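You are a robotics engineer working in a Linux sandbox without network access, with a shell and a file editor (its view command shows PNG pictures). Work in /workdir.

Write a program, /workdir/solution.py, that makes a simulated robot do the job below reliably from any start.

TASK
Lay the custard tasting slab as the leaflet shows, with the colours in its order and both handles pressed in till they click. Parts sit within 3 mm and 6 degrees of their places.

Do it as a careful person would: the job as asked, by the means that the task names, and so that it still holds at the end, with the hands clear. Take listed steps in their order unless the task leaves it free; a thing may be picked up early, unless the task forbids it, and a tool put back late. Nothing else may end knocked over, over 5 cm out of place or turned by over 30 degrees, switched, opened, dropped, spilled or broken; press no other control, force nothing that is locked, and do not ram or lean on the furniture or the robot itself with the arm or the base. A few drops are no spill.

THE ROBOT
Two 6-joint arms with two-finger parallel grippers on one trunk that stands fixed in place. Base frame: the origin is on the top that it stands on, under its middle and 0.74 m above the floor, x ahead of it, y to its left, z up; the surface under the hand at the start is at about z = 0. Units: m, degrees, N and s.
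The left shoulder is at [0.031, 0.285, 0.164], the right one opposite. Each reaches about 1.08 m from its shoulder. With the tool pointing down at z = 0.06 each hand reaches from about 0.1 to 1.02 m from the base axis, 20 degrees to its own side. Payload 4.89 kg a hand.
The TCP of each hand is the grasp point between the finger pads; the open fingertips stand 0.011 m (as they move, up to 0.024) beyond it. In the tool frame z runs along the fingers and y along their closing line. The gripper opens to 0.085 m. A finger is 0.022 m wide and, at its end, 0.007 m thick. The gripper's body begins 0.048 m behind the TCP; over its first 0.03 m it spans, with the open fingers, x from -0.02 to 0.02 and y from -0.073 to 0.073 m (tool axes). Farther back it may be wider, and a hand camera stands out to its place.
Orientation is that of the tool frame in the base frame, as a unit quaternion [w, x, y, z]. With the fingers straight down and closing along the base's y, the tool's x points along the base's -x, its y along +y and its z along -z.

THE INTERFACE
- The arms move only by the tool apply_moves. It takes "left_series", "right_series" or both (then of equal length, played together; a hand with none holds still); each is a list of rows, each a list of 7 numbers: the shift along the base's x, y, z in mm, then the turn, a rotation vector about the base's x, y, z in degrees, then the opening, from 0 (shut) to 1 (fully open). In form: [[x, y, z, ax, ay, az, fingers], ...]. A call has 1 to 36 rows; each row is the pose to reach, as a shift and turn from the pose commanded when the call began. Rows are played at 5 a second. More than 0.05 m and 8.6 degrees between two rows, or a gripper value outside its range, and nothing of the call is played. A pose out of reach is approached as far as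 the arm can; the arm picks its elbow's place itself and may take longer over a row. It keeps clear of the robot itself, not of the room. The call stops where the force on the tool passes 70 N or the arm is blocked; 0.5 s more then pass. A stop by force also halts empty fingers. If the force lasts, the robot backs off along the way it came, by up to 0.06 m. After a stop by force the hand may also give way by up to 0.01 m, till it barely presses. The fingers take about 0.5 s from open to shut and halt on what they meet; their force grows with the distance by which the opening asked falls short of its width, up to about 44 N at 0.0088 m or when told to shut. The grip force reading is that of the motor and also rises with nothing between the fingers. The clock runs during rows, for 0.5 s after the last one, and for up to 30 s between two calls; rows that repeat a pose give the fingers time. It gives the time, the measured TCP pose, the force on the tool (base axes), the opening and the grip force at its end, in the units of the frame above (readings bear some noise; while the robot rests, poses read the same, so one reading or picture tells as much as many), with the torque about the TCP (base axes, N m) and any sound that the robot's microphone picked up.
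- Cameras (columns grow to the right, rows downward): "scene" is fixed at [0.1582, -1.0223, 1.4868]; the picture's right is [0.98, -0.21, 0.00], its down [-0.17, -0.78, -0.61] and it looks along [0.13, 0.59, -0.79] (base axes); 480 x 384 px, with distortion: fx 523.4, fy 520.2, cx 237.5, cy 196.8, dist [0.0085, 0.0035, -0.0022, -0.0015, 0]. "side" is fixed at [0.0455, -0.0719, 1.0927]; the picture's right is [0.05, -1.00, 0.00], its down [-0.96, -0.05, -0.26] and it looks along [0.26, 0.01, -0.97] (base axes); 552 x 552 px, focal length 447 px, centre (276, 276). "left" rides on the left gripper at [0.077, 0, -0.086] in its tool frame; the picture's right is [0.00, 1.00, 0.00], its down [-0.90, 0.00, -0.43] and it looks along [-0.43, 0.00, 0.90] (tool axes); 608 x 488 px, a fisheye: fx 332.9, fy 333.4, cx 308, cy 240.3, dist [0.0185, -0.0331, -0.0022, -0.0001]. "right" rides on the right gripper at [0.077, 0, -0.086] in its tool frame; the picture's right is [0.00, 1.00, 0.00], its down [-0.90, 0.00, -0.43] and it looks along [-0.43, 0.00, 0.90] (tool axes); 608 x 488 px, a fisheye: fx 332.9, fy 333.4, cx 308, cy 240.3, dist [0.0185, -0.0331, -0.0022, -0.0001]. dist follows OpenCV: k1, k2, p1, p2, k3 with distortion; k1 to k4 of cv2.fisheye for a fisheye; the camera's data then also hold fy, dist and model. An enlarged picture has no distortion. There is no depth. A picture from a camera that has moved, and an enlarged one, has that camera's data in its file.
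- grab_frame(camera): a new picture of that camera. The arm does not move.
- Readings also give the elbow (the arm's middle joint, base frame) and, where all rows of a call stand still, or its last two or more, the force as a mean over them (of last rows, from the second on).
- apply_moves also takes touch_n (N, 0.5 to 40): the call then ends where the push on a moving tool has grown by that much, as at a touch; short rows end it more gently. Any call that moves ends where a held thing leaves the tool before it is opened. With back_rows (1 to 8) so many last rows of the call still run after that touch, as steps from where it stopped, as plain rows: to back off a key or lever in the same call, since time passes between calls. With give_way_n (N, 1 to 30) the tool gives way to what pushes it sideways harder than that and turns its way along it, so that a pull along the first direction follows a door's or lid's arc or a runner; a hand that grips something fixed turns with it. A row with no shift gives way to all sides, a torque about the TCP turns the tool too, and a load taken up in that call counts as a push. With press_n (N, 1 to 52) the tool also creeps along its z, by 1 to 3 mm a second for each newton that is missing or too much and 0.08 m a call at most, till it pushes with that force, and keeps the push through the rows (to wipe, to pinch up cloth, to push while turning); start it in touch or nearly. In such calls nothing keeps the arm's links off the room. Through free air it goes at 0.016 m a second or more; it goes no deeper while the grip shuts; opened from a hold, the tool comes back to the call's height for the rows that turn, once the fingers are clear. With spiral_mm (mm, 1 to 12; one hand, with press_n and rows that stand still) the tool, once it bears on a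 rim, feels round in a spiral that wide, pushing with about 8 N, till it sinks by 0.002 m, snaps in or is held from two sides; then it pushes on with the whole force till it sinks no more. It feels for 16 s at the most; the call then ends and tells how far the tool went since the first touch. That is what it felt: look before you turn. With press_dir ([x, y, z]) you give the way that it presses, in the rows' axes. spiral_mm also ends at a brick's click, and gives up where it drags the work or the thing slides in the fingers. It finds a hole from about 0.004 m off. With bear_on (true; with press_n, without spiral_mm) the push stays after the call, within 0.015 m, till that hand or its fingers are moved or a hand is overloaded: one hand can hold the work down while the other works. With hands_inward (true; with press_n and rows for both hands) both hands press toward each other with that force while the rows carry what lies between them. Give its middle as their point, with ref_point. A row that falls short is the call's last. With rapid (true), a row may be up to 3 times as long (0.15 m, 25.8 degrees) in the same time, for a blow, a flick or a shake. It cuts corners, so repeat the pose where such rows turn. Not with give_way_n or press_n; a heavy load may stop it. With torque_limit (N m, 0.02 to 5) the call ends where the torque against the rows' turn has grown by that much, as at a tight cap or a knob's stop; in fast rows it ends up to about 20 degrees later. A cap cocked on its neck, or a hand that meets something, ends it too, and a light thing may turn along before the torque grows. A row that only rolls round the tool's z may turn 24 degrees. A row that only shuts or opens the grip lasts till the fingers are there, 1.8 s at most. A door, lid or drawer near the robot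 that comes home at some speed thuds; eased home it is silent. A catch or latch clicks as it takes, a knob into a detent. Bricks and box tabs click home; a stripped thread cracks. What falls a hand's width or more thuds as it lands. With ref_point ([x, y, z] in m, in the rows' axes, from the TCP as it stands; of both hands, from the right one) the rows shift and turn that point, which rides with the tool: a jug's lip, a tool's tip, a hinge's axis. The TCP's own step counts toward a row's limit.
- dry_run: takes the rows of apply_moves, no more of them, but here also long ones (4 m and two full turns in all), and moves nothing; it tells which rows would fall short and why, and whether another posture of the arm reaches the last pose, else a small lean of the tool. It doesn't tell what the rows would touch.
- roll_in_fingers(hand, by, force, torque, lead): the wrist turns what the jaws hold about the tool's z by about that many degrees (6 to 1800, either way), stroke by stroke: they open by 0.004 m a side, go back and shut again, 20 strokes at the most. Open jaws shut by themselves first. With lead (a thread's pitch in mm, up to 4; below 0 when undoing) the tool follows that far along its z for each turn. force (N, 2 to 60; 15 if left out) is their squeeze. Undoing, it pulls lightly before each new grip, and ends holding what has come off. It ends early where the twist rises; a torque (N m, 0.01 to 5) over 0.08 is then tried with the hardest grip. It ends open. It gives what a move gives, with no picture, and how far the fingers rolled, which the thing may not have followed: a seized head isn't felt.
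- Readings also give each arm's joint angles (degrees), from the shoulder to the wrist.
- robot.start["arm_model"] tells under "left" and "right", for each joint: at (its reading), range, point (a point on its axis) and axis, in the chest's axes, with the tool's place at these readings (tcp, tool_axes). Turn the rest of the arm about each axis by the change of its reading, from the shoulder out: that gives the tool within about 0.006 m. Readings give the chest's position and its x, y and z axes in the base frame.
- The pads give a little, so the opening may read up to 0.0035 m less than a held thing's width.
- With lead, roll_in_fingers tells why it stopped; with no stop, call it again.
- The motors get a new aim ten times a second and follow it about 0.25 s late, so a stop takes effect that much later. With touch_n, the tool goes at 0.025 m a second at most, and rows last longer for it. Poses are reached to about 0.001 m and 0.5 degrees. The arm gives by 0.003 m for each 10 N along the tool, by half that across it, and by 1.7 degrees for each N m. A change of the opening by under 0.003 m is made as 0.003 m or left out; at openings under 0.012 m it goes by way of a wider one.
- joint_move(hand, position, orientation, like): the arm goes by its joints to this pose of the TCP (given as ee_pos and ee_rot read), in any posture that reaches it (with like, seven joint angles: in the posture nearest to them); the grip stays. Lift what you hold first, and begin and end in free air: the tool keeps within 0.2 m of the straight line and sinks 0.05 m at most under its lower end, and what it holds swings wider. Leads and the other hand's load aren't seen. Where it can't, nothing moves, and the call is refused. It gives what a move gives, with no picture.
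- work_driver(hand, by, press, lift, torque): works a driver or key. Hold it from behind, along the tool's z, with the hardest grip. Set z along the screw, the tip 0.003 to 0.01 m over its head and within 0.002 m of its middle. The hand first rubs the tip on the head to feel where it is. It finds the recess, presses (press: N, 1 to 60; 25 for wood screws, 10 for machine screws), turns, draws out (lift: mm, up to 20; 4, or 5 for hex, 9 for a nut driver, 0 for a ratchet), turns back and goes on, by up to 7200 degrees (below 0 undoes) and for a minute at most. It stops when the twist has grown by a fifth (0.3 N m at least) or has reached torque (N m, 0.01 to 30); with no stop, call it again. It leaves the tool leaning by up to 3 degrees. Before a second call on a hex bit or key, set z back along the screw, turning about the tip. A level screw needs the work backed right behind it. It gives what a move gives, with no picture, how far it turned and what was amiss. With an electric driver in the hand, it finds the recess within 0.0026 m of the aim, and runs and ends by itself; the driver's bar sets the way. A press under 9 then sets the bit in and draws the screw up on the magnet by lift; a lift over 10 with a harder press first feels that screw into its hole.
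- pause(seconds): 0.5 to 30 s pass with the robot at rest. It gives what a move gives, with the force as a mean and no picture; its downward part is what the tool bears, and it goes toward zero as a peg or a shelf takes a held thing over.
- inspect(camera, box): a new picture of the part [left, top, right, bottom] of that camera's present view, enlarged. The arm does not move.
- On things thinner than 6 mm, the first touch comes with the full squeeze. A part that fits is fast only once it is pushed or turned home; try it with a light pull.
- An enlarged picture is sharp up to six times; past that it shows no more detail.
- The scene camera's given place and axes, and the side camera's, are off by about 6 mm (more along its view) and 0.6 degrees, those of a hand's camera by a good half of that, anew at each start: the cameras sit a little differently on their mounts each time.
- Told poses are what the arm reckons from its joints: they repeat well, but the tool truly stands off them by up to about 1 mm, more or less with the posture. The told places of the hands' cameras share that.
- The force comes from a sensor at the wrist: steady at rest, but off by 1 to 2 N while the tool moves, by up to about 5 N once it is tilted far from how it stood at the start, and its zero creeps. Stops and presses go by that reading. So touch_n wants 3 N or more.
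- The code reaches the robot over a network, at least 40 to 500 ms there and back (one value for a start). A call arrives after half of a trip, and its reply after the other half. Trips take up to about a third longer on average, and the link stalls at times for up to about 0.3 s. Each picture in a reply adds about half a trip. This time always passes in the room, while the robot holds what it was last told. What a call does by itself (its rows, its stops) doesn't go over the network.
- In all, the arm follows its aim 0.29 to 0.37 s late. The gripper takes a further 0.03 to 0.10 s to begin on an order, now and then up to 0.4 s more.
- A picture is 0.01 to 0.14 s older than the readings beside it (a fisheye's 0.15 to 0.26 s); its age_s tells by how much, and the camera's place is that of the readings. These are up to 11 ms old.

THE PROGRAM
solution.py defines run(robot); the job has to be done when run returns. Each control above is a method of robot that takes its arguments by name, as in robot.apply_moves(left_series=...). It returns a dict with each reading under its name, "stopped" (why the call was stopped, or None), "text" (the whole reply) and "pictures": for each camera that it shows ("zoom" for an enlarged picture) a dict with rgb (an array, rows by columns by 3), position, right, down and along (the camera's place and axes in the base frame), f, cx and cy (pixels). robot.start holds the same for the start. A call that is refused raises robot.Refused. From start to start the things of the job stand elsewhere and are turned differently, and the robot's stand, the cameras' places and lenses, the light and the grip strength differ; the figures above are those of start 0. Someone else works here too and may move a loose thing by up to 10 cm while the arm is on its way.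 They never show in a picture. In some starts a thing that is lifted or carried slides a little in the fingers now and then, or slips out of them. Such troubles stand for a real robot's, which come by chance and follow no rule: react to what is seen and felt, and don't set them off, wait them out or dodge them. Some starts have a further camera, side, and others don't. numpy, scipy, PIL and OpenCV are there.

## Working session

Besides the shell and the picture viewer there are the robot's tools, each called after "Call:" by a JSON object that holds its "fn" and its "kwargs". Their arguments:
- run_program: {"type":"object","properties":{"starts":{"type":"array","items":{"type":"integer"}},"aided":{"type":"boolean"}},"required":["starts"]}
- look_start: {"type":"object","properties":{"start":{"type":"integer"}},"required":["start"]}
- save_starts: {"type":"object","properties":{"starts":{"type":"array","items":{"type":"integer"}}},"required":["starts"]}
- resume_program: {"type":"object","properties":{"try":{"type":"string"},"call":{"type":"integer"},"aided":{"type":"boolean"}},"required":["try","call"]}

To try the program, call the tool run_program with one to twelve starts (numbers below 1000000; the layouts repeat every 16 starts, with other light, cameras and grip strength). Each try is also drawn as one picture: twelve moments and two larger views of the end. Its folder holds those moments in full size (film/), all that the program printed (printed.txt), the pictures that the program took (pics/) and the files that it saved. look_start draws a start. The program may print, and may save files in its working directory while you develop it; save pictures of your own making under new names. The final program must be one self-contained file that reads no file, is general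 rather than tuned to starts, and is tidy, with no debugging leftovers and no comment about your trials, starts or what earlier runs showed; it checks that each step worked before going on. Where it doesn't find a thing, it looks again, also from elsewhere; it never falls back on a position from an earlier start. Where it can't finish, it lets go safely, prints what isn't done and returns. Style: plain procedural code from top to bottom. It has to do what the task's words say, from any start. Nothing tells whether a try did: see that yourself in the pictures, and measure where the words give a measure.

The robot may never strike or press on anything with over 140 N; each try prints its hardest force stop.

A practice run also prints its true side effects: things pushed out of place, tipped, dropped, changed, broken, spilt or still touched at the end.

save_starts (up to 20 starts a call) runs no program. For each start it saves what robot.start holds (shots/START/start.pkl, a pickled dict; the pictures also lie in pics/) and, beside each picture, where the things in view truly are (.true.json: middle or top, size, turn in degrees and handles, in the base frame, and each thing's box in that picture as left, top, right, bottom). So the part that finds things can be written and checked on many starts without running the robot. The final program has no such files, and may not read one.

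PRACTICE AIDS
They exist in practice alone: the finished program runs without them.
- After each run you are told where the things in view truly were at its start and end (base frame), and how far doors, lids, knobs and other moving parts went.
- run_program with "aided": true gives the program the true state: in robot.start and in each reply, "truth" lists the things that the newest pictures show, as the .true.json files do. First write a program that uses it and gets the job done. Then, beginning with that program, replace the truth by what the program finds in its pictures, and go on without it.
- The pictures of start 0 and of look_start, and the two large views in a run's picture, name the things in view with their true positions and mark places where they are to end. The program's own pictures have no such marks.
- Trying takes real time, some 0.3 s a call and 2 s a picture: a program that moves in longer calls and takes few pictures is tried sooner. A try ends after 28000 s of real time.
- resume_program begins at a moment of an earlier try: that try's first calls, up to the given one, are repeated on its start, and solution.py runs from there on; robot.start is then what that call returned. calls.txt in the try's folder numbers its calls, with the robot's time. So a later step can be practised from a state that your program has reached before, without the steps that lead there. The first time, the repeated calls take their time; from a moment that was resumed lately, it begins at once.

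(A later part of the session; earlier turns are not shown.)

Call:
{"fn": "run_program", "kwargs": {"starts": [80,81], "aided": true}}

```text
start 80: the program ran to its end; ended at 1507 s after 712 calls; force stops 0; side effects: none; picture: runs/015_start80/film.png
truly, at the start (base frame, m): marble slab middle [0.334, 0.055, 0.011], turned -91.0 degrees; yellow custard pot middle [0.253, 0.384, 0.027], turned -90.0 degrees; yellow flavour tag middle [0.289, -0.184, 0.027], turned -92.0 degrees; brown custard pot middle [0.38, 0.389, 0.027], turned -30.0 degrees; brown flavour tag middle [0.229, -0.181, 0.027], turned -92.0 degrees; pink custard pot middle [0.253, 0.472, 0.027], turned -90.0 degrees; pink flavour tag middle [0.286, -0.249, 0.027], turned -92.0 degrees; green custard pot middle [0.34, 0.472, 0.027], turned -90.0 degrees; green flavour tag middle [0.226, -0.246, 0.027], turned -92.0 degrees; glass lid middle [0.416, 0.472, 0.024], turned -90.0 degrees; glass lid middle [0.52, 0.464, 0.024], turned 21.0 degrees; glass lid middle [0.381, 0.296, 0.024], turned 97.0 degrees; glass lid middle [0.526, 0.368, 0.024], turned -172.0 degrees; tasting spoon middle [0.447, -0.201, 0.024], turned -92.0 degrees; tasting spoon middle [0.445, -0.254, 0.024], turned -92.0 degrees; tasting spoon middle [0.443, -0.307, 0.024], turned -92.0 degrees
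truly, at the end (base frame, m): marble slab middle [0.334, 0.055, 0.011], turned -91.0 degrees; yellow custard pot middle [0.253, 0.384, 0.027], turned -90.0 degrees; yellow flavour tag middle [0.272, 0.161, 0.031], turned 89.0 degrees; brown custard pot middle [0.38, 0.389, 0.027], turned -30.0 degrees; brown flavour tag middle [0.271, 0.092, 0.031], turned 88.0 degrees; pink custard pot middle [0.253, 0.472, 0.027], turned -90.0 degrees; pink flavour tag middle [0.269, 0.022, 0.031], turned -92.0 degrees; green custard pot middle [0.34, 0.472, 0.027], turned -90.0 degrees; green flavour tag middle [0.227, -0.246, 0.027], turned -93.0 degrees; glass lid middle [0.416, 0.472, 0.024], turned -90.0 degrees; glass lid middle [0.52, 0.464, 0.024], turned 21.0 degrees; glass lid middle [0.381, 0.296, 0.024], turned 97.0 degrees; glass lid middle [0.526, 0.368, 0.024], turned -172.0 degrees; tasting spoon middle [0.394, 0.169, 0.061], turned -88.0 degrees; tasting spoon middle [0.393, 0.112, 0.061], turned -89.0 degrees; tasting spoon middle [0.391, -0.004, 0.061], turned -89.0 degrees
yellow tag at -105 mm: the yellow tag slipped out
yellow tag at -105 mm: no grip on the yellow tag is free
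brown tag at -35 mm: the brown tag slipped out
brown tag at -35 mm: no grip on the brown tag is free
brown tag at -35 mm: the brown tag slipped out
brown tag at -35 mm: the brown tag slipped out
pink tag at 35 mm: the pink tag slipped out
pink tag at 35 mm: no grip on the pink tag is free
spoon at -115 mm: the spoon slipped out
spoon at -115 mm: no grip on the spoon is free
spoon at -58 mm: the spoon has shifted in the hand
spoon at -58 mm: the spoon slipped out
spoon at -58 mm: no grip on the spoon is free
spoon at 58 mm: the spoon slipped out
spoon at 58 mm: no grip on the spoon is free
spoon at 115 mm: the spoon slipped out
spoon at 115 mm: no grip on the spoon is free
The slab is laid.

start 81: the program ran to its end; ended at 1908 s after 945 calls; force stops 0; side effects: none; picture: runs/015_start81/film.png
truly, at the start (base frame, m): marble slab middle [0.361, 0.062, 0.011], turned -89.0 degrees; yellow custard pot middle [0.253, 0.384, 0.027], turned -90.0 degrees; yellow flavour tag middle [0.293, -0.17, 0.027], turned -90.0 degrees; brown custard pot middle [0.34, 0.384, 0.027], turned -90.0 degrees; brown flavour tag middle [0.233, -0.17, 0.027], turned -90.0 degrees; pink custard pot middle [0.253, 0.472, 0.027], turned -90.0 degrees; pink flavour tag middle [0.293, -0.235, 0.027], turned -90.0 degrees; green custard pot middle [0.34, 0.472, 0.027], turned -90.0 degrees; green flavour tag middle [0.233, -0.235, 0.027], turned -90.0 degrees; glass lid middle [0.416, 0.472, 0.024], turned -90.0 degrees; glass lid middle [0.496, 0.472, 0.024], turned -90.0 degrees; glass lid middle [0.416, 0.384, 0.024], turned -90.0 degrees; glass lid middle [0.534, 0.338, 0.023], turned -101.0 degrees; tasting spoon middle [0.453, -0.18, 0.024], turned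 -90.0 degrees; tasting spoon middle [0.453, -0.233, 0.024], turned -90.0 degrees; tasting spoon middle [0.453, -0.286, 0.024], turned -90.0 degrees
truly, at the end (base frame, m): marble slab middle [0.361, 0.062, 0.011], turned -89.0 degrees; yellow custard pot middle [0.253, 0.384, 0.027], turned -90.0 degrees; yellow flavour tag middle [0.295, 0.165, 0.031], turned 90.0 degrees; brown custard pot middle [0.34, 0.384, 0.027], turned -90.0 degrees; brown flavour tag middle [0.296, 0.096, 0.031], turned -90.0 degrees; pink custard pot middle [0.253, 0.472, 0.027], turned -90.0 degrees; pink flavour tag middle [0.298, 0.026, 0.031], turned -89.0 degrees; green custard pot middle [0.34, 0.472, 0.027], turned -90.0 degrees; green flavour tag middle [0.237, -0.237, 0.027], turned -90.0 degrees; glass lid middle [0.416, 0.472, 0.024], turned -90.0 degrees; glass lid middle [0.496, 0.472, 0.024], turned -90.0 degrees; glass lid middle [0.416, 0.384, 0.024], turned -90.0 degrees; glass lid middle [0.534, 0.338, 0.023], turned -101.0 degrees; tasting spoon middle [0.416, 0.177, 0.061], turned -89.0 degrees; tasting spoon middle [0.418, 0.121, 0.061], turned -89.0 degrees; tasting spoon middle [0.42, 0.005, 0.061], turned -88.0 degrees
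yellow tag at -105 mm: the yellow tag slipped out
yellow tag at -105 mm: no grip on the yellow tag is free
yellow tag at -105 mm: the yellow tag does not sit right
yellow tag at -105 mm: the yellow tag is not where it was
brown tag at -35 mm: the brown tag slipped out
brown tag at -35 mm: no grip on the brown tag is free
pink tag at 35 mm: the pink tag slipped out
pink tag at 35 mm: no grip on the pink tag is free
spoon at -115 mm: the spoon slipped out
spoon at -115 mm: no grip on the spoon is free
spoon at -115 mm: the spoon does not sit right
spoon at -115 mm: the spoon does not sit right
spoon at -115 mm: the spoon does not sit right
spoon at -58 mm: the spoon slipped out
spoon at -58 mm: no grip on the spoon is free
spoon at 58 mm: the spoon slipped out
spoon at 58 mm: no grip on the spoon is free
spoon at 58 mm: no grip on the spoon is free
spoon at 58 mm: no grip on the spoon is free
spoon at 58 mm: no grip on the spoon is free
spoon at 58 mm: no grip on the spoon is free
spoon at 58 mm: no grip on the spoon is free
spoon at 115 mm: the spoon slipped out
spoon at 115 mm: no grip on the spoon is free
The slab is laid.
```

```bash
cd /workdir && ls && wc -l src/*.py && ls runs | tail -30
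```

```text
base.py
build.py
cache
cal.pkl
cal0.py
cal1.py
cal16.npy
cal16_0.0.npy
cal16_0.5.npy
cal2.py
chk.py
col.pkl
col2.pkl
dev.py
e1.py
e2.py
ed.py
ex1.py
ex2.py
ex3.py
ex4.py
ex5.py
found.pkl
found_old.pkl
gt.pkl
lg.sh
meas.py
meas2.py
mont.py
o0.txt
o1.txt
p1.py
p10.py
p11.py
p2.py
p3.py
p4.py
p5.py
p6.py
p7.py
p8.py
p9.py
pics
runs
shots
solution.py
src
src_bak1
src_bak2
src_bak3
src_bak4
start0
t1.py
t10.py
t11.py
t12.py
t13.py
t14.py
t2.py
t20.py
t21.py
t22.py
t23.py
t24.py
t25.py
t26.py
t27.py
t28.py
t29.py
t3.py
t30.py
t31.py
t32.py
t33.py
t34.out
t34.py
t35.py
t36.py
t37.py
t4.py
t40.py
t41.py
t42.py
t43.py
t44.py
t5.py
t6.py
t7.py
t8.out
t8.py
t9.py
v
vis0.py
    72 src/a_head.py
    99 src/b_kin.py
   102 src/c_models.py
   201 src/d_vision.py
   274 src/e_search.py
   108 src/f_room.py
   129 src/g_motion.py
   163 src/h_look.py
   255 src/i_plan.py
   400 src/j_task.py
    45 src/t_base.py
    46 src/t_data.py
    68 src/t_phys1.py
    43 src/t_phys2.py
    17 src/x_drag.py
    53 src/x_drop.py
    72 src/z_dev.py
  2147 total
011_start30
011_start31
011_start33
012_start16
013_start49
013_start50
013_start51
013_start52
013_start53
013_start54
013_start55
013_start56
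013_start57
013_start58
013_start59
013_start62
014_start64
014_start65
014_start66
014_start67
014_start68
014_start69
014_start70
014_start71
014_start73
014_start74
014_start76
014_start78
015_start80
015_start81
```

```bash
cd /workdir && cat src/a_head.py src/b_kin.py src/c_models.py
```

```text
"""Lays the custard tasting slab. Lengths are in metres, angles in degrees, poses are 4 x 4 matrices."""
import functools
import itertools
from types import SimpleNamespace as Record

import cv2
import numpy as np
from scipy.optimize import linear_sum_assignment
from scipy.spatial import ConvexHull, cKDTree
from scipy.spatial.distance import cdist
from scipy.spatial.transform import Rotation

MM = 0.001
HANDS = ('left', 'right')
OTHER = {'left': 'right', 'right': 'left'}
SIDE = {'left': 1, 'right': -1}
X, Y, Z = np.eye(3)
rng = np.random.default_rng(0)
state = Record()


class Mishap(Exception):
    """Something did not go as planned."""


# ---------------------------------------------------------------- poses

def pose(position=(0, 0, 0), axes=np.eye(3)):
    T = np.eye(4)
    T[:3, :3], T[:3, 3] = axes, position
    return T


def shift(x=0, y=0, z=0):
    return pose((x, y, z))


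def turn(axis, degrees=1):
    return pose(axes=cv2.Rodrigues(np.radians(np.multiply(axis, float(degrees))))[0])


def inverse(T):
    return pose(-T[:3, 3] @ T[:3, :3], T[:3, :3].T)


def apply(T, points):
    return np.asarray(points) @ T[:3, :3].T + T[:3, 3]


def unit(v):
    return v / (np.linalg.norm(v, axis=-1, keepdims=True) + 1e-12)


def cross(a, b):
    return np.array([a[1] * b[2] - a[2] * b[1], a[2] * b[0] - a[0] * b[2], a[0] * b[1] - a[1] * b[0]])


def angle(a, b):
    return np.degrees(np.arccos(np.clip(unit(a) @ unit(b), -1, 1)))


def difference(A, B):
    """The shift and the rotation vector that take pose A to pose B, in the outer frame."""
    return B[:3, 3] - A[:3, 3], Rotation.from_matrix(B[:3, :3] @ A[:3, :3].T).as_rotvec(degrees=True)


def displaced(T, offset, rotation=(0, 0, 0)):
    return pose(T[:3, 3] + offset, turn(rotation)[:3, :3] @ T[:3, :3])


def block(xs, ys, zs):
    return np.array(list(itertools.product(xs, ys, zs)), float)

# ---------------------------------------------------------------- the arms and grippers

UPPER_ARM, FOREARM, WRIST_OFFSET, WRIST, HAND_LENGTH = 0.425, 0.392, 0.134, 0.1, 0.242
JOINT_LOW = np.array([-160, -85, 10, -55, 20, -168])
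JOINT_HIGH = np.array([160, 100, 157, 260, 160, 168])
FULL_GAP = 0.085
LINK_RADIUS = 0.07
DOWN = turn(Y, 180)
CAMERA = shift(0.077, 0, -0.086) @ turn(Y, -25.5) @ turn(Z, 90)
CORNERS, LATTICE = (block(*[np.linspace(0, 1, count)] * 3) for count in (2, 5))


def shoulder(hand):
    return np.array([0.06, 0.42 * SIDE[hand], 0.164])


def arm_plane(hand, swing):
    """The directions along the arm and along its elbow's axis, for a swing in radians."""
    c, s = np.cos(swing), np.sin(swing)
    return np.array([c, s, 0]), SIDE[hand] * np.array([s, -c, 0])


def forward(hand, joints):
    """The tool's pose, and the points from the shoulder to the wrist's centre."""
    s, q = SIDE[hand], np.radians(joints)
    ahead, across = arm_plane(hand, -s * q[0])
    upper, fore, link = (np.sin(a) * ahead + np.cos(a) * Z for a in (q[1], q[1] + q[2], q[1] + q[2] - q[3] + np.pi / 2))
    chain = np.cumsum([shoulder(hand), UPPER_ARM * upper, FOREARM * fore, WRIST_OFFSET * across, WRIST * link], axis=0)
    z = np.cos(q[4]) * across + s * np.sin(q[4]) * cross(link, across)
    x = -np.cos(q[5]) * link + s * np.sin(q[5]) * cross(z, link)
    return pose(chain[-1] + HAND_LENGTH * z, np.array([x, cross(z, x), z]).T), chain


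def solve(hand, T):
    """The joint angles that reach a pose with the elbow up, or None."""
    s, x, z = SIDE[hand], T[:3, 0], T[:3, 2]
    wrist = T[:3, 3] - HAND_LENGTH * z - shoulder(hand)
    radius = np.hypot(wrist[0], wrist[1])
    if radius <= WRIST_OFFSET:
        return None
    swing = np.arctan2(wrist[1], wrist[0]) + s * np.arcsin(WRIST_OFFSET / radius)
    ahead, across = arm_plane(hand, swing)
    link = s * unit(cross(across, z))
    out, up = (wrist - WRIST * link) @ ahead, (wrist - WRIST * link)[2]
    bend = (out ** 2 + up ** 2 - UPPER_ARM ** 2 - FOREARM ** 2) / (2 * UPPER_ARM * FOREARM)
    if abs(bend) > 1:
        return None
    elbow = np.arccos(bend)
    lift = np.arctan2(out, up) - np.arctan2(FOREARM * np.sin(elbow), UPPER_ARM + FOREARM * bend)
    pitch = lift + elbow + np.pi / 2 - np.arctan2(link @ ahead, link[2]) % (2 * np.pi)
    roll = np.arctan2(s * cross(link, x) @ z, -link @ x)
    return np.degrees([-s * swing, lift, elbow, pitch, np.arccos(np.clip(z @ across, -1, 1)), roll])


def fingertip(gap):
    """How far the fingertips stand beyond the TCP."""
    return np.sqrt(0.057 ** 2 - (gap / 2 - 0.006) ** 2) - 0.033


@functools.cache
def gripper(gap):
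    """The hand as rounded boxes in the tool frame, each a lower corner, an upper corner and a radius; fingers first."""
    tip, g = fingertip(gap) / MM, gap / 2 / MM
    finger = [(-11, g, tip - 38, 11, g + 7, tip, 0), (-11, g, tip - 38, 11, g + 15, tip - 6, 0),
              (-14, g, tip - 55, 14, g + 32, tip - 38, 0), (-20, g, -70, 20, min(77, g + 50), tip - 55, 0)]
    mirrored = [(x0, -y1, z0, x1, -y0, z1, r) for x0, y0, z0, x1, y1, z1, r in finger]
    body = [(-20, -70, -90, 20, 70, -48, 0), (-55, -28, -125, 99, 28, -78, 0), (0, 0, -242, 0, 0, -120, 45),
            (0, 0, -242, 0, 0, -242, 68)]
    return np.float32(finger + mirrored + body) * MM


def stance(hand, joints, gap, load=None):
    """An arm at these joint angles, with balls that cover its links and boxes that cover its hand and its load."""
    T, chain = forward(hand, joints)
    upper_arm = np.linspace(*chain[:2], 8) + 0.138 * unit(chain[3] - chain[2])
    balls = np.vstack([np.linspace(chain[0] * (1, 1, 0), chain[0], 3), upper_arm, np.linspace(*chain[1:3], 7), chain[3]])
    boxes = gripper(gap) if load is None else np.vstack([gripper(gap), np.float32([*load.min(0), *load.max(0), 0])])
    return Record(hand=hand, joints=joints, pose=T, balls=balls, boxes=boxes)


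def reach(hand, T, gap, load=None):
    """The arm with its tool at a pose, or None where the joints do not allow it."""
    joints = solve(hand, T)
    allowed = joints is not None and (JOINT_LOW < joints).all() and (joints < JOINT_HIGH).all()
    return stance(hand, joints, gap, load) if allowed else None


def box_points(T, boxes, lattice=CORNERS):
    """Points through a hand's boxes, and the radius at each."""
    points = boxes[:, None, :3] + lattice * (boxes[:, None, 3:6] - boxes[:, None, :3])
    return apply(T, points.reshape(-1, 3)), np.repeat(boxes[:, 6], len(lattice))


def box_distances(points, T, boxes):
    """How far each point is from the nearest of a hand's boxes."""
    local = np.float32(T[:3, :3].T @ (points - T[:3, 3]).T)
    squares = sum((np.maximum(np.minimum(local[k], boxes[:, k + 3, None]), boxes[:, k, None]) - local[k]) ** 2 for k in range(3))
    return (np.sqrt(squares) - boxes[:, 6:]).min(0)

# ---------------------------------------------------------------- the shapes of the things, drawn in millimetres
# A part's frame has the axes that the slab has once the part is in place: x to the right, y to the back, z up.

UPRIGHT = np.eye(4)


def lathe(*profile, at=(0, 0), sides=32):
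    a = np.arange(sides) * 2 * np.pi / sides
    return np.vstack([np.c_[at[0] + r * np.cos(a), at[1] + r * np.sin(a), np.full(sides, z)] for r, z in profile])


def span(middle, size):
    return middle - size / 2, middle + size / 2


def surface(vertices):
    """Points all over a convex solid, and the normals there."""
    hull = ConvexHull(vertices)
    faces = vertices[hull.simplices]
    areas = np.linalg.norm(np.cross(faces[:, 1] - faces[:, 0], faces[:, 2] - faces[:, 0]), axis=1)
    chosen = rng.choice(len(faces), int(hull.area / MM ** 2), p=areas / areas.sum())
    return np.einsum('nk,nkd->nd', rng.dirichlet([1, 1, 1], len(chosen)), faces[chosen]), hull.equations[chosen, :3]


def thinned(points, spacing):
    return points[np.unique(np.round(points / spacing), axis=0, return_index=True)[1]]


def shape(name, solids, marks=(), rests=(UPRIGHT,)):
    """A union of convex solids, each with its colour; marks are level patches on them, rests the ways it can lie."""
    pieces = [(vertices * MM, colour) for vertices, colour in [*solids, *marks]]
    planes = [np.unique(ConvexHull(vertices).equations.round(7), axis=0) for vertices, _ in pieces[:len(solids)]]
    points, normals = zip(*(surface(vertices) for vertices, _ in pieces[:len(solids)]))
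    skin = thinned(np.vstack([vertices for vertices, _ in pieces] + list(points)), (12 if name in ('leaflet', 'post') else 3) * MM)
    colours = np.repeat([colour for _, colour in solids], [len(some) for some in points]).astype(object)
    points, normals = np.vstack(points), np.vstack(normals)
    for sides in planes:
        colours[((points + normals * MM / 2) @ sides[:, :3].T + sides[:, 3] < 0).all(1)] = None
    for vertices, colour in pieces[len(solids):]:
        sides = ConvexHull(vertices[:, :2]).equations
        colours[(np.abs(points[:, 2] - vertices[0, 2]) < MM / 2) & (points[:, :2] @ sides[:, :2].T + sides[:, 2] < 0).all(1)] = colour
    chosen = {colour: rng.choice(np.flatnonzero(colours == colour), 60 + int(np.sum(colours == colour) / 500))
              for colour in dict.fromkeys(c for _, c in pieces if c != 'fixture')}
    corners = np.vstack([vertices for vertices, _ in pieces])
    middle = (corners.min(0) + corners.max(0)) / 2
    return Record(name=name, kind=name.split()[-1], pieces=pieces, planes=np.vstack(planes), firsts=np.cumsum([0] + [len(p) for p in planes[:-1]]),
                  skin=skin, corners=thinned(corners[ConvexHull(corners).vertices], 3 * MM),
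                  middle=middle, radius=np.linalg.norm(corners - middle, axis=1).max(), rests=rests,
                  loose=name not in ('slab', 'board', 'leaflet', 'post'),
                  probes={colour: (points[some], normals[some]) for colour, some in chosen.items()})


def handle_shape():
    circle = lathe((4.5, 0), sides=12)
    rings = [np.c_[circle[:, 0], 28 + (12 + circle[:, 1]) * np.sin(a), -12 + (12 + circle[:, 1]) * np.cos(a)]
             for a in np.linspace(0, np.pi / 2, 5)]
    half = [np.vstack(pair) for pair in zip(rings, rings[1:])]
    half += [lathe(*profile, at=(0, 40), sides=12) for profile in
             (((4.5, -12), (4.5, -32)), ((6.6, -32), (6.6, -36)), ((3, -36), (3, -44.5), (1.5, -47.5)))]
    flip = np.array([1, -1, 1])
    solids = [np.vstack([rings[0], rings[0] * flip]), *half, *(v * flip for v in half)]
    return shape('handle', [(v, 'gold') for v in solids], rests=(turn(Y, 90), UPRIGHT))


def spoon_shape():
    bowl = lathe((1, -1.2), (1, -0.6), (0.8, 0.7), (0.5, 2), (0.15, 2.7), sides=24)[:, [0, 2, 1]] * (10.5, 1, 15.1) + (0, 0, 40.9)
    return shape('spoon', [(lathe((3.4, -54.5), (4.4, -53.5), (4.4, 4.9), (3, 7.3), sides=16), 'brown'),
                           (lathe((1.6, 7.3), (1.6, 27.5), sides=8), 'steel'), (bowl, 'steel')], rests=(turn(X, -90), UPRIGHT))


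SLAB_TOP, BOARD_TOP = 22, 9
POT_XS, POT_Y, SLOT_Y, BACK_Y = (-105, -35, 35, 105), -4, -64, 58
SPOON_XS, HANDLE_XS = (-115, -58, 58, 115), (-162, 162)
FLAVOURS = ('yellow', 'brown', 'pink', 'green')

SLAB = shape('slab', [(block(span(0, 356), span(0, 170), (-SLAB_TOP, 0)), 'marble')], [
    *((lathe((28, 0), at=(x, POT_Y)), 'dark') for x in POT_XS),
    *((block(span(x, 48.5), span(SLOT_Y, 7), [0]), 'dark') for x in POT_XS),
    *((lathe((6.5, 0), at=(x, BACK_Y)), 'dark') for x in SPOON_XS), (lathe((18.25, 0), at=(0, BACK_Y)), 'dark'),
    *((lathe((5, 0), at=(x, y)), 'dark') for x in HANDLE_XS for y in (-40, 40))])
HANDLE, SPOON = handle_shape(), spoon_shape()
POTS = {c: shape(c + ' pot', [(lathe((23.1, 0), (25.5, 1.9), (27, 35)), c), (lathe((27.3, 33.5), (28.05, 35), (28.05, 36)), c)],
                 [(lathe((24.5, 36)), 'custard')], (UPRIGHT, turn(X, 86), turn(X, 180))) for c in FLAVOURS}
TAGS = {c: shape(c + ' tag', [(block(span(0, 43.6), span(0, 3), (0.4, 35.6)), c)], rests=(UPRIGHT, turn(X, 90))) for c in FLAVOURS}
LID = shape('lid', [(lathe((8, 20), (8, 28.3), (6.2, 30)), 'gold'), (lathe((4.6, 13), (4.6, 20), sides=16), 'gold'),
                    (lathe((23.5, 0), (28, 7), (28, 8.4), (15, 13)), 'glass')], rests=(UPRIGHT, turn(X, 135)))
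SHAKER = shape('shaker', [(lathe((15.7, 0), (15.7, 48)), 'blue'), (lathe((16.3, 48), (16.3, 55.6), (12.5, 61.2)), 'steel')],
               rests=(UPRIGHT, turn(X, 90)))

PLANK = (block(span(0, 235), span(0, 320), (0, BOARD_TOP)), 'wood')
HOLDERS = list(itertools.product((40, 90), (-140, -60)))
BOARDS = {'left': shape('board', [PLANK]), 'right': shape('board', [
    PLANK, *((lathe((8.3, BOARD_TOP), (8.3, 21), at=at, sides=12), 'fixture') for at in HOLDERS),
    *((block(span(x, 36), span(y + side, 5), (BOARD_TOP, 17)), 'fixture')
      for x in (-90, -25) for y in (-135, -75) for side in (-4.5, 4.5)),
    *((block(span(x + side, 5), span(y, 8), (BOARD_TOP, 26)), 'fixture')
      for x in (-79.5, -26.5, 26.5, 79.5) for y in (42.5, 101) for side in (-7, 7))])}
SHEET = shift(z=5.5) @ turn(X, 60)
LEAFLET = shape('leaflet', [(apply(SHEET, block(span(0, 422), (0, 301), (-2, 0))), 'paper')])

POST = shape('post', [(lathe((76, 0), (76, 60), (62, 100), (62, 225), sides=20), 'dark')])
```

```bash
cd /workdir && cat src/d_vision.py
```

```text
# ---------------------------------------------------------------- fitting shapes to pictures

STEPS = 20


def make_view(hand, picture, arms):
    """An enlarged picture with its camera, and both arms as they stood."""
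    told = pose(picture['position'], np.array([picture['right'], picture['down'], picture['along']]).T)
    light = cv2.GaussianBlur((picture['rgb'].astype(np.float32) / 255) ** 2.2, (0, 0), 0.7)
    return Record(hand=hand, told=told, pose=told @ state.mount[hand], f=picture['f'], light=light, arms=arms, maps={},
                  centre=np.array([picture['cx'], picture['cy']]) - 0.5)


def project(view, points):
    local = (points - view.pose[:3, 3]) @ view.pose[:3, :3]
    return local[..., :2] / np.maximum(local[..., 2:], 0.01) * view.f + view.centre


def sample(image, pixels, border=cv2.BORDER_CONSTANT):
    """The image at rows of pixels; not a number outside it."""
    return cv2.remap(image, np.float32(pixels), None, cv2.INTER_LINEAR, borderMode=border, borderValue=(np.nan,) * 4)


def crossings(points, eye, planes, firsts):
    """Where the lines from the points (0) to the eye (1) enter and leave each convex solid."""
    depth = points @ planes[:, :3].T + planes[:, 3]
    rate = depth - (planes[:, :3] @ eye + planes[:, 3]) + 1e-12
    at = depth / rate
    return (np.maximum.reduceat(np.where(rate > 0, at, -9), firsts, axis=1),
            np.minimum.reduceat(np.where(rate < 0, at, 9), firsts, axis=1))


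def hidden(view, points, thing):
    """Which points the arms and the other things hide."""
    eye, result = view.pose[:3, 3], np.zeros(len(points), bool)
    rays = unit(points - eye)
    for arm in view.arms.values():
        a, b = apply(inverse(arm.pose), points)[:, None], apply(inverse(arm.pose), eye)
        margin = 0.8 * arm.boxes[:, 6:] + MM / 2
        near, far = (arm.boxes[:, :3] - margin - a) / (b - a), (arm.boxes[:, 3:6] + margin - a) / (b - a)
        enter, leave = np.minimum(near, far).max(2), np.maximum(near, far).min(2)
        result |= ((leave > np.maximum(enter, 0)) & (enter < 0.8)).any(1)
        depths = np.clip(rays @ (arm.balls - eye).T, 0, np.linalg.norm(points - eye, axis=1)[:, None])
        result |= (np.linalg.norm(eye + depths[..., None] * rays[:, None] - arm.balls, axis=2) < 0.06).any(1)
    for other in state.things:
        if other is not thing and other.pose is not None:
            near = np.linalg.norm(np.cross(apply(other.pose, other.shape.middle) - eye, rays), axis=1) < other.shape.radius
            if near.any():
                back = inverse(other.pose)
                enter, leave = crossings(apply(back, points[near]), apply(back, eye), other.shape.planes, other.shape.firsts)
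                result[near] |= (leave > np.maximum(enter, 0.008)).any(1)
    return result


def outline(view, thing, T):
    """Points along the thing's visible outlines, with their outward normals in the picture and their colours."""
    form, eye = thing.shape, view.pose[:3, 3]
    scale = np.linalg.norm(apply(T, form.middle) - eye) / view.f
    spacing = max(4, (form.radius / 30) / scale)
    points, normals, owners = [], [], []
    for index, (vertices, _) in enumerate(form.pieces):
        world = apply(T, vertices)
        pixels = project(view, world)
        loop = cv2.convexHull(np.float32(pixels), returnPoints=False)[:, 0]
        loop = np.append(loop, loop[0])
        sides = np.diff(pixels[loop], axis=0)
        run = np.append(0, np.cumsum(np.hypot(*sides.T) + 1e-9))
        at = np.arange(min(spacing, run[-1]) / 2, run[-1], spacing)[:400]
        side = np.searchsorted(run, at) - 1
        share = ((at - run[side]) / (run[side + 1] - run[side]))[:, None]
        points.append(world[loop[side]] * (1 - share) + world[loop[side + 1]] * share)
        normals.append(unit(sides[side, ::-1] * (1, -1)))
        owners.append(np.full(len(at), index))
    points, normals, owners = np.vstack(points), np.vstack(normals), np.concatenate(owners)
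    colours = np.array([colour for _, colour in form.pieces])
    solids = colours[:len(form.firsts)]
    beside = points + 0.3 * MM * normals @ view.pose[:3, :2].T
    enter, leave = crossings(apply(inverse(T), beside), apply(inverse(T), eye), form.planes, form.firsts)
    covered = (leave > enter) & ((colours[owners, None] == solids) | (leave > 0.008))
    shown = ~covered.any(1)
    shown[shown] = ~hidden(view, points[shown], thing)
    return points[shown], normals[shown], colours[owners[shown]]


def edge_profiles(view, thing, T, reach):
    """Lines across the thing's outlines: their points, directions and steps, and along each the marks of an edge."""
    points, normals, colours = outline(view, thing, T)
    pixels = project(view, points)
    inside = ((pixels > 3) & (pixels < np.array(view.light.shape[1::-1]) - 4)).all(1)
    if not inside.any():
        return None
    points, normals, colours, pixels = points[inside], normals[inside], colours[inside], pixels[inside]
    scale = (points - view.pose[:3, 3]) @ view.pose[:3, 2] / view.f
    step = np.maximum(max(reach / STEPS, MM / 8) / scale, 0.5)[:, None, None]
    lines = pixels[:, None] + np.arange(-STEPS - 6, STEPS + 7)[:, None] * step * normals[:, None]
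    along = normals[:, None, ::-1] * (1, -1) * 1.5
    light = sum(sample(view.light, lines + k * along, cv2.BORDER_REPLICATE) for k in (-1, 0, 1)) / 3
    rise = light[:, 8:-4] - light[:, 4:-8]
    change = rise / (cv2.blur(light, (13, 1))[:, 6:-6] + 0.01)
    shade = change.mean(2)
    contrast = np.sqrt(shade ** 2 + 6 * ((change - shade[..., None]) ** 2).sum(2))
    score = contrast / (contrast + 0.3) * ((colours != 'dark')[:, None] | (shade > 0))
    for colour in set(colours) & set(TINTS) - {'dark', 'marble', 'paper'}:
        chance = cv2.blur(sample(colour_map(view, colour), lines[colours == colour], cv2.BORDER_REPLICATE), (5, 1))
        drop = np.clip(chance[:, 2:-10] - chance[:, 10:-2], -0.2, 0.5)
        score[colours == colour] *= 0.8 + 0.4 * drop if colour in ('steel', 'glass') else 0.35 + 1.3 * drop
    across = np.c_[normals, -(normals * (pixels - view.centre)).sum(1) / view.f] @ view.pose[:3, :3].T
    return points, across, step.ravel() * scale, score, np.linalg.norm(rise, axis=2)


def all_profiles(views, thing, T, reach):
    found = [profiles for profiles in (edge_profiles(view, thing, T, reach) for view in views) if profiles]
    return [np.concatenate(column) for column in zip(*found)] if sum(len(f[0]) for f in found) >= 12 else None


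def nearest_edges(steps, score, rise, reach):
    """For each line, the offset of its likeliest edge and that edge's score."""
    places, row = np.arange(-STEPS, STEPS + 1), np.arange(len(score))
    best = np.argmax(score * np.exp(-0.7 * (places / np.maximum(reach / steps, 4)[:, None]) ** 2), axis=1).clip(4, 2 * STEPS - 4)
    steepest = np.argmax(rise[row[:, None], best[:, None] + np.arange(-3, 4)], axis=1) - 3
    sharp = np.abs(steepest) < 3
    before, top, after = (np.where(sharp, rise[row, best + steepest + k], score[row, best + k]) for k in (-1, 0, 1))
    between = np.clip((before - after) / (before - 2 * top + after - 1e-9), -1, 1) / 2
    return (places[best] + steepest * sharp + between) * steps, score[row, best]


def boldest_step(rows, steps, score, reach, stiffness, pull):
    """The change of pose that puts the most edge under the outlines, found by narrowing random trials."""
    mean, spread = np.zeros(6), np.linalg.inv(stiffness + rows.T @ rows / len(rows) * 12 / reach ** 2)
    padded, row = np.pad(score, ((0, 0), (1, 1))), np.arange(len(rows))
    for _ in range(10):
        trials = np.vstack([mean, np.zeros(6), rng.multivariate_normal(mean, spread, 200, method='eigh')])
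        places = np.clip(trials @ rows.T / steps + STEPS + 1.5, 0, 2 * STEPS + 2).astype(int)
        merit = padded[row, places].mean(1) - 0.004 * ((trials - pull) @ stiffness * (trials - pull)).sum(1)
        best = trials[np.argsort(-merit)[:16]]
        mean, spread = best.mean(0), 0.3 * spread + 0.7 * np.cov(best.T)
    return best[0]


def robust_step(rows, offsets, score, reach, stiffness, pull):
    """The change of the unknowns that best explains the edges' offsets, against a spring toward pull."""
    step, trust = np.zeros(rows.shape[1]), np.clip(score / 0.3, 0, 1) ** 2
    for spread in reach * np.array([0.8, 0.5, 0.35, 0.25]):
        weights = trust / (1 + ((offsets - rows @ step) / max(spread, 0.4 * MM)) ** 2) ** 2 / (0.8 * MM) ** 2
        step = np.linalg.solve((rows.T * weights) @ rows + stiffness, (rows.T * weights) @ offsets + stiffness @ pull)
    return step


def springs(millimetres, degrees, axes=np.eye(3)):
    """The stiffness of a belief in a pose that is unsure by so much along and about the axes."""
    both = np.kron(np.eye(2), axes)
    return both @ np.diag(np.r_[np.ones(3) * millimetres * MM, np.ones(3) * np.radians(degrees)] ** -2.0) @ both.T


def fit(thing, views, guess, stiffness, reaches=(6, 3), pivot=None):
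    """The pose near the guess at which the thing's outlines lie on the pictures' edges, and the share of them that do."""
    T, pivot = guess, shift(*(thing.shape.middle if pivot is None else pivot))
    for turn_number, reach in enumerate(np.array([*reaches, 1.5, 1]) * MM):
        profiles = all_profiles(views, thing, T, reach)
        if profiles is None:
            return guess, 0.0
        points, across, steps, score, rise = profiles
        rows = np.c_[across, np.cross(points - (T @ pivot)[:3, 3], across)]
        offset, rotation = difference(T @ pivot, guess @ pivot)
        pull = np.r_[offset, np.radians(rotation)]
        if turn_number < len(reaches):
            step = boldest_step(rows, steps, score, reach, stiffness, pull)
        else:
            offsets, score = nearest_edges(steps, score, rise, reach)
            step = robust_step(rows, offsets, score, reach, stiffness, pull)
        T = displaced(T @ pivot, step[:3], np.degrees(step[3:])) @ inverse(pivot)
    return T, float(np.mean((np.abs(offsets - rows @ step) < np.maximum(0.6 * MM, 2.5 * steps)) * np.clip(score / 0.3, 0, 1)))


def best_fit(thing, views, guesses, *settings):
    return max((fit(thing, views, guess, *settings) for guess in guesses), key=lambda result: result[1])


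def calibrate(hand, views, slab):
    """Fits the camera's place on the hand and the slab's pose together; gives the share of outlines that agree."""
    stiffness = np.zeros((12, 12))
    stiffness[:6, :6], stiffness[6:, 6:] = springs((50, 50, 0.5), (0.1, 0.1, 20)), springs(5, 0.6)
    for reach in np.array([8, 5, 3, 2, 1.3, 1]) * MM:
        found = []
        for view in views:
            profiles = all_profiles([view], slab, slab.pose, 1.5 * reach)
            if profiles is None:
                return 0.0
            (points, across), axes = profiles[:2], view.pose[:3, :3]
            found.append(np.c_[across, np.cross(points - slab.pose[:3, 3], across), -across @ axes,
                               -np.cross(points - view.pose[:3, 3], across) @ axes, np.transpose(nearest_edges(*profiles[2:], reach))])
        found = np.vstack(found)
        offset, rotation = difference(state.mount[hand], np.eye(4))
        pull = np.r_[0, 0, SLAB_TOP * MM - slab.pose[2, 3], cross(slab.pose[:3, 2], Z), offset, np.radians(rotation)]
        step = robust_step(found[:, :12], found[:, 12], found[:, 13], reach, stiffness, pull)
        slab.pose = displaced(slab.pose, step[:3], np.degrees(step[3:6]))
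        state.mount[hand] = state.mount[hand] @ displaced(np.eye(4), step[6:9], np.degrees(step[9:]))
        for view in views:
            view.pose = view.told @ state.mount[hand]
    return float(np.mean(np.abs(found[:, 12]) < 0.6 * MM))
```

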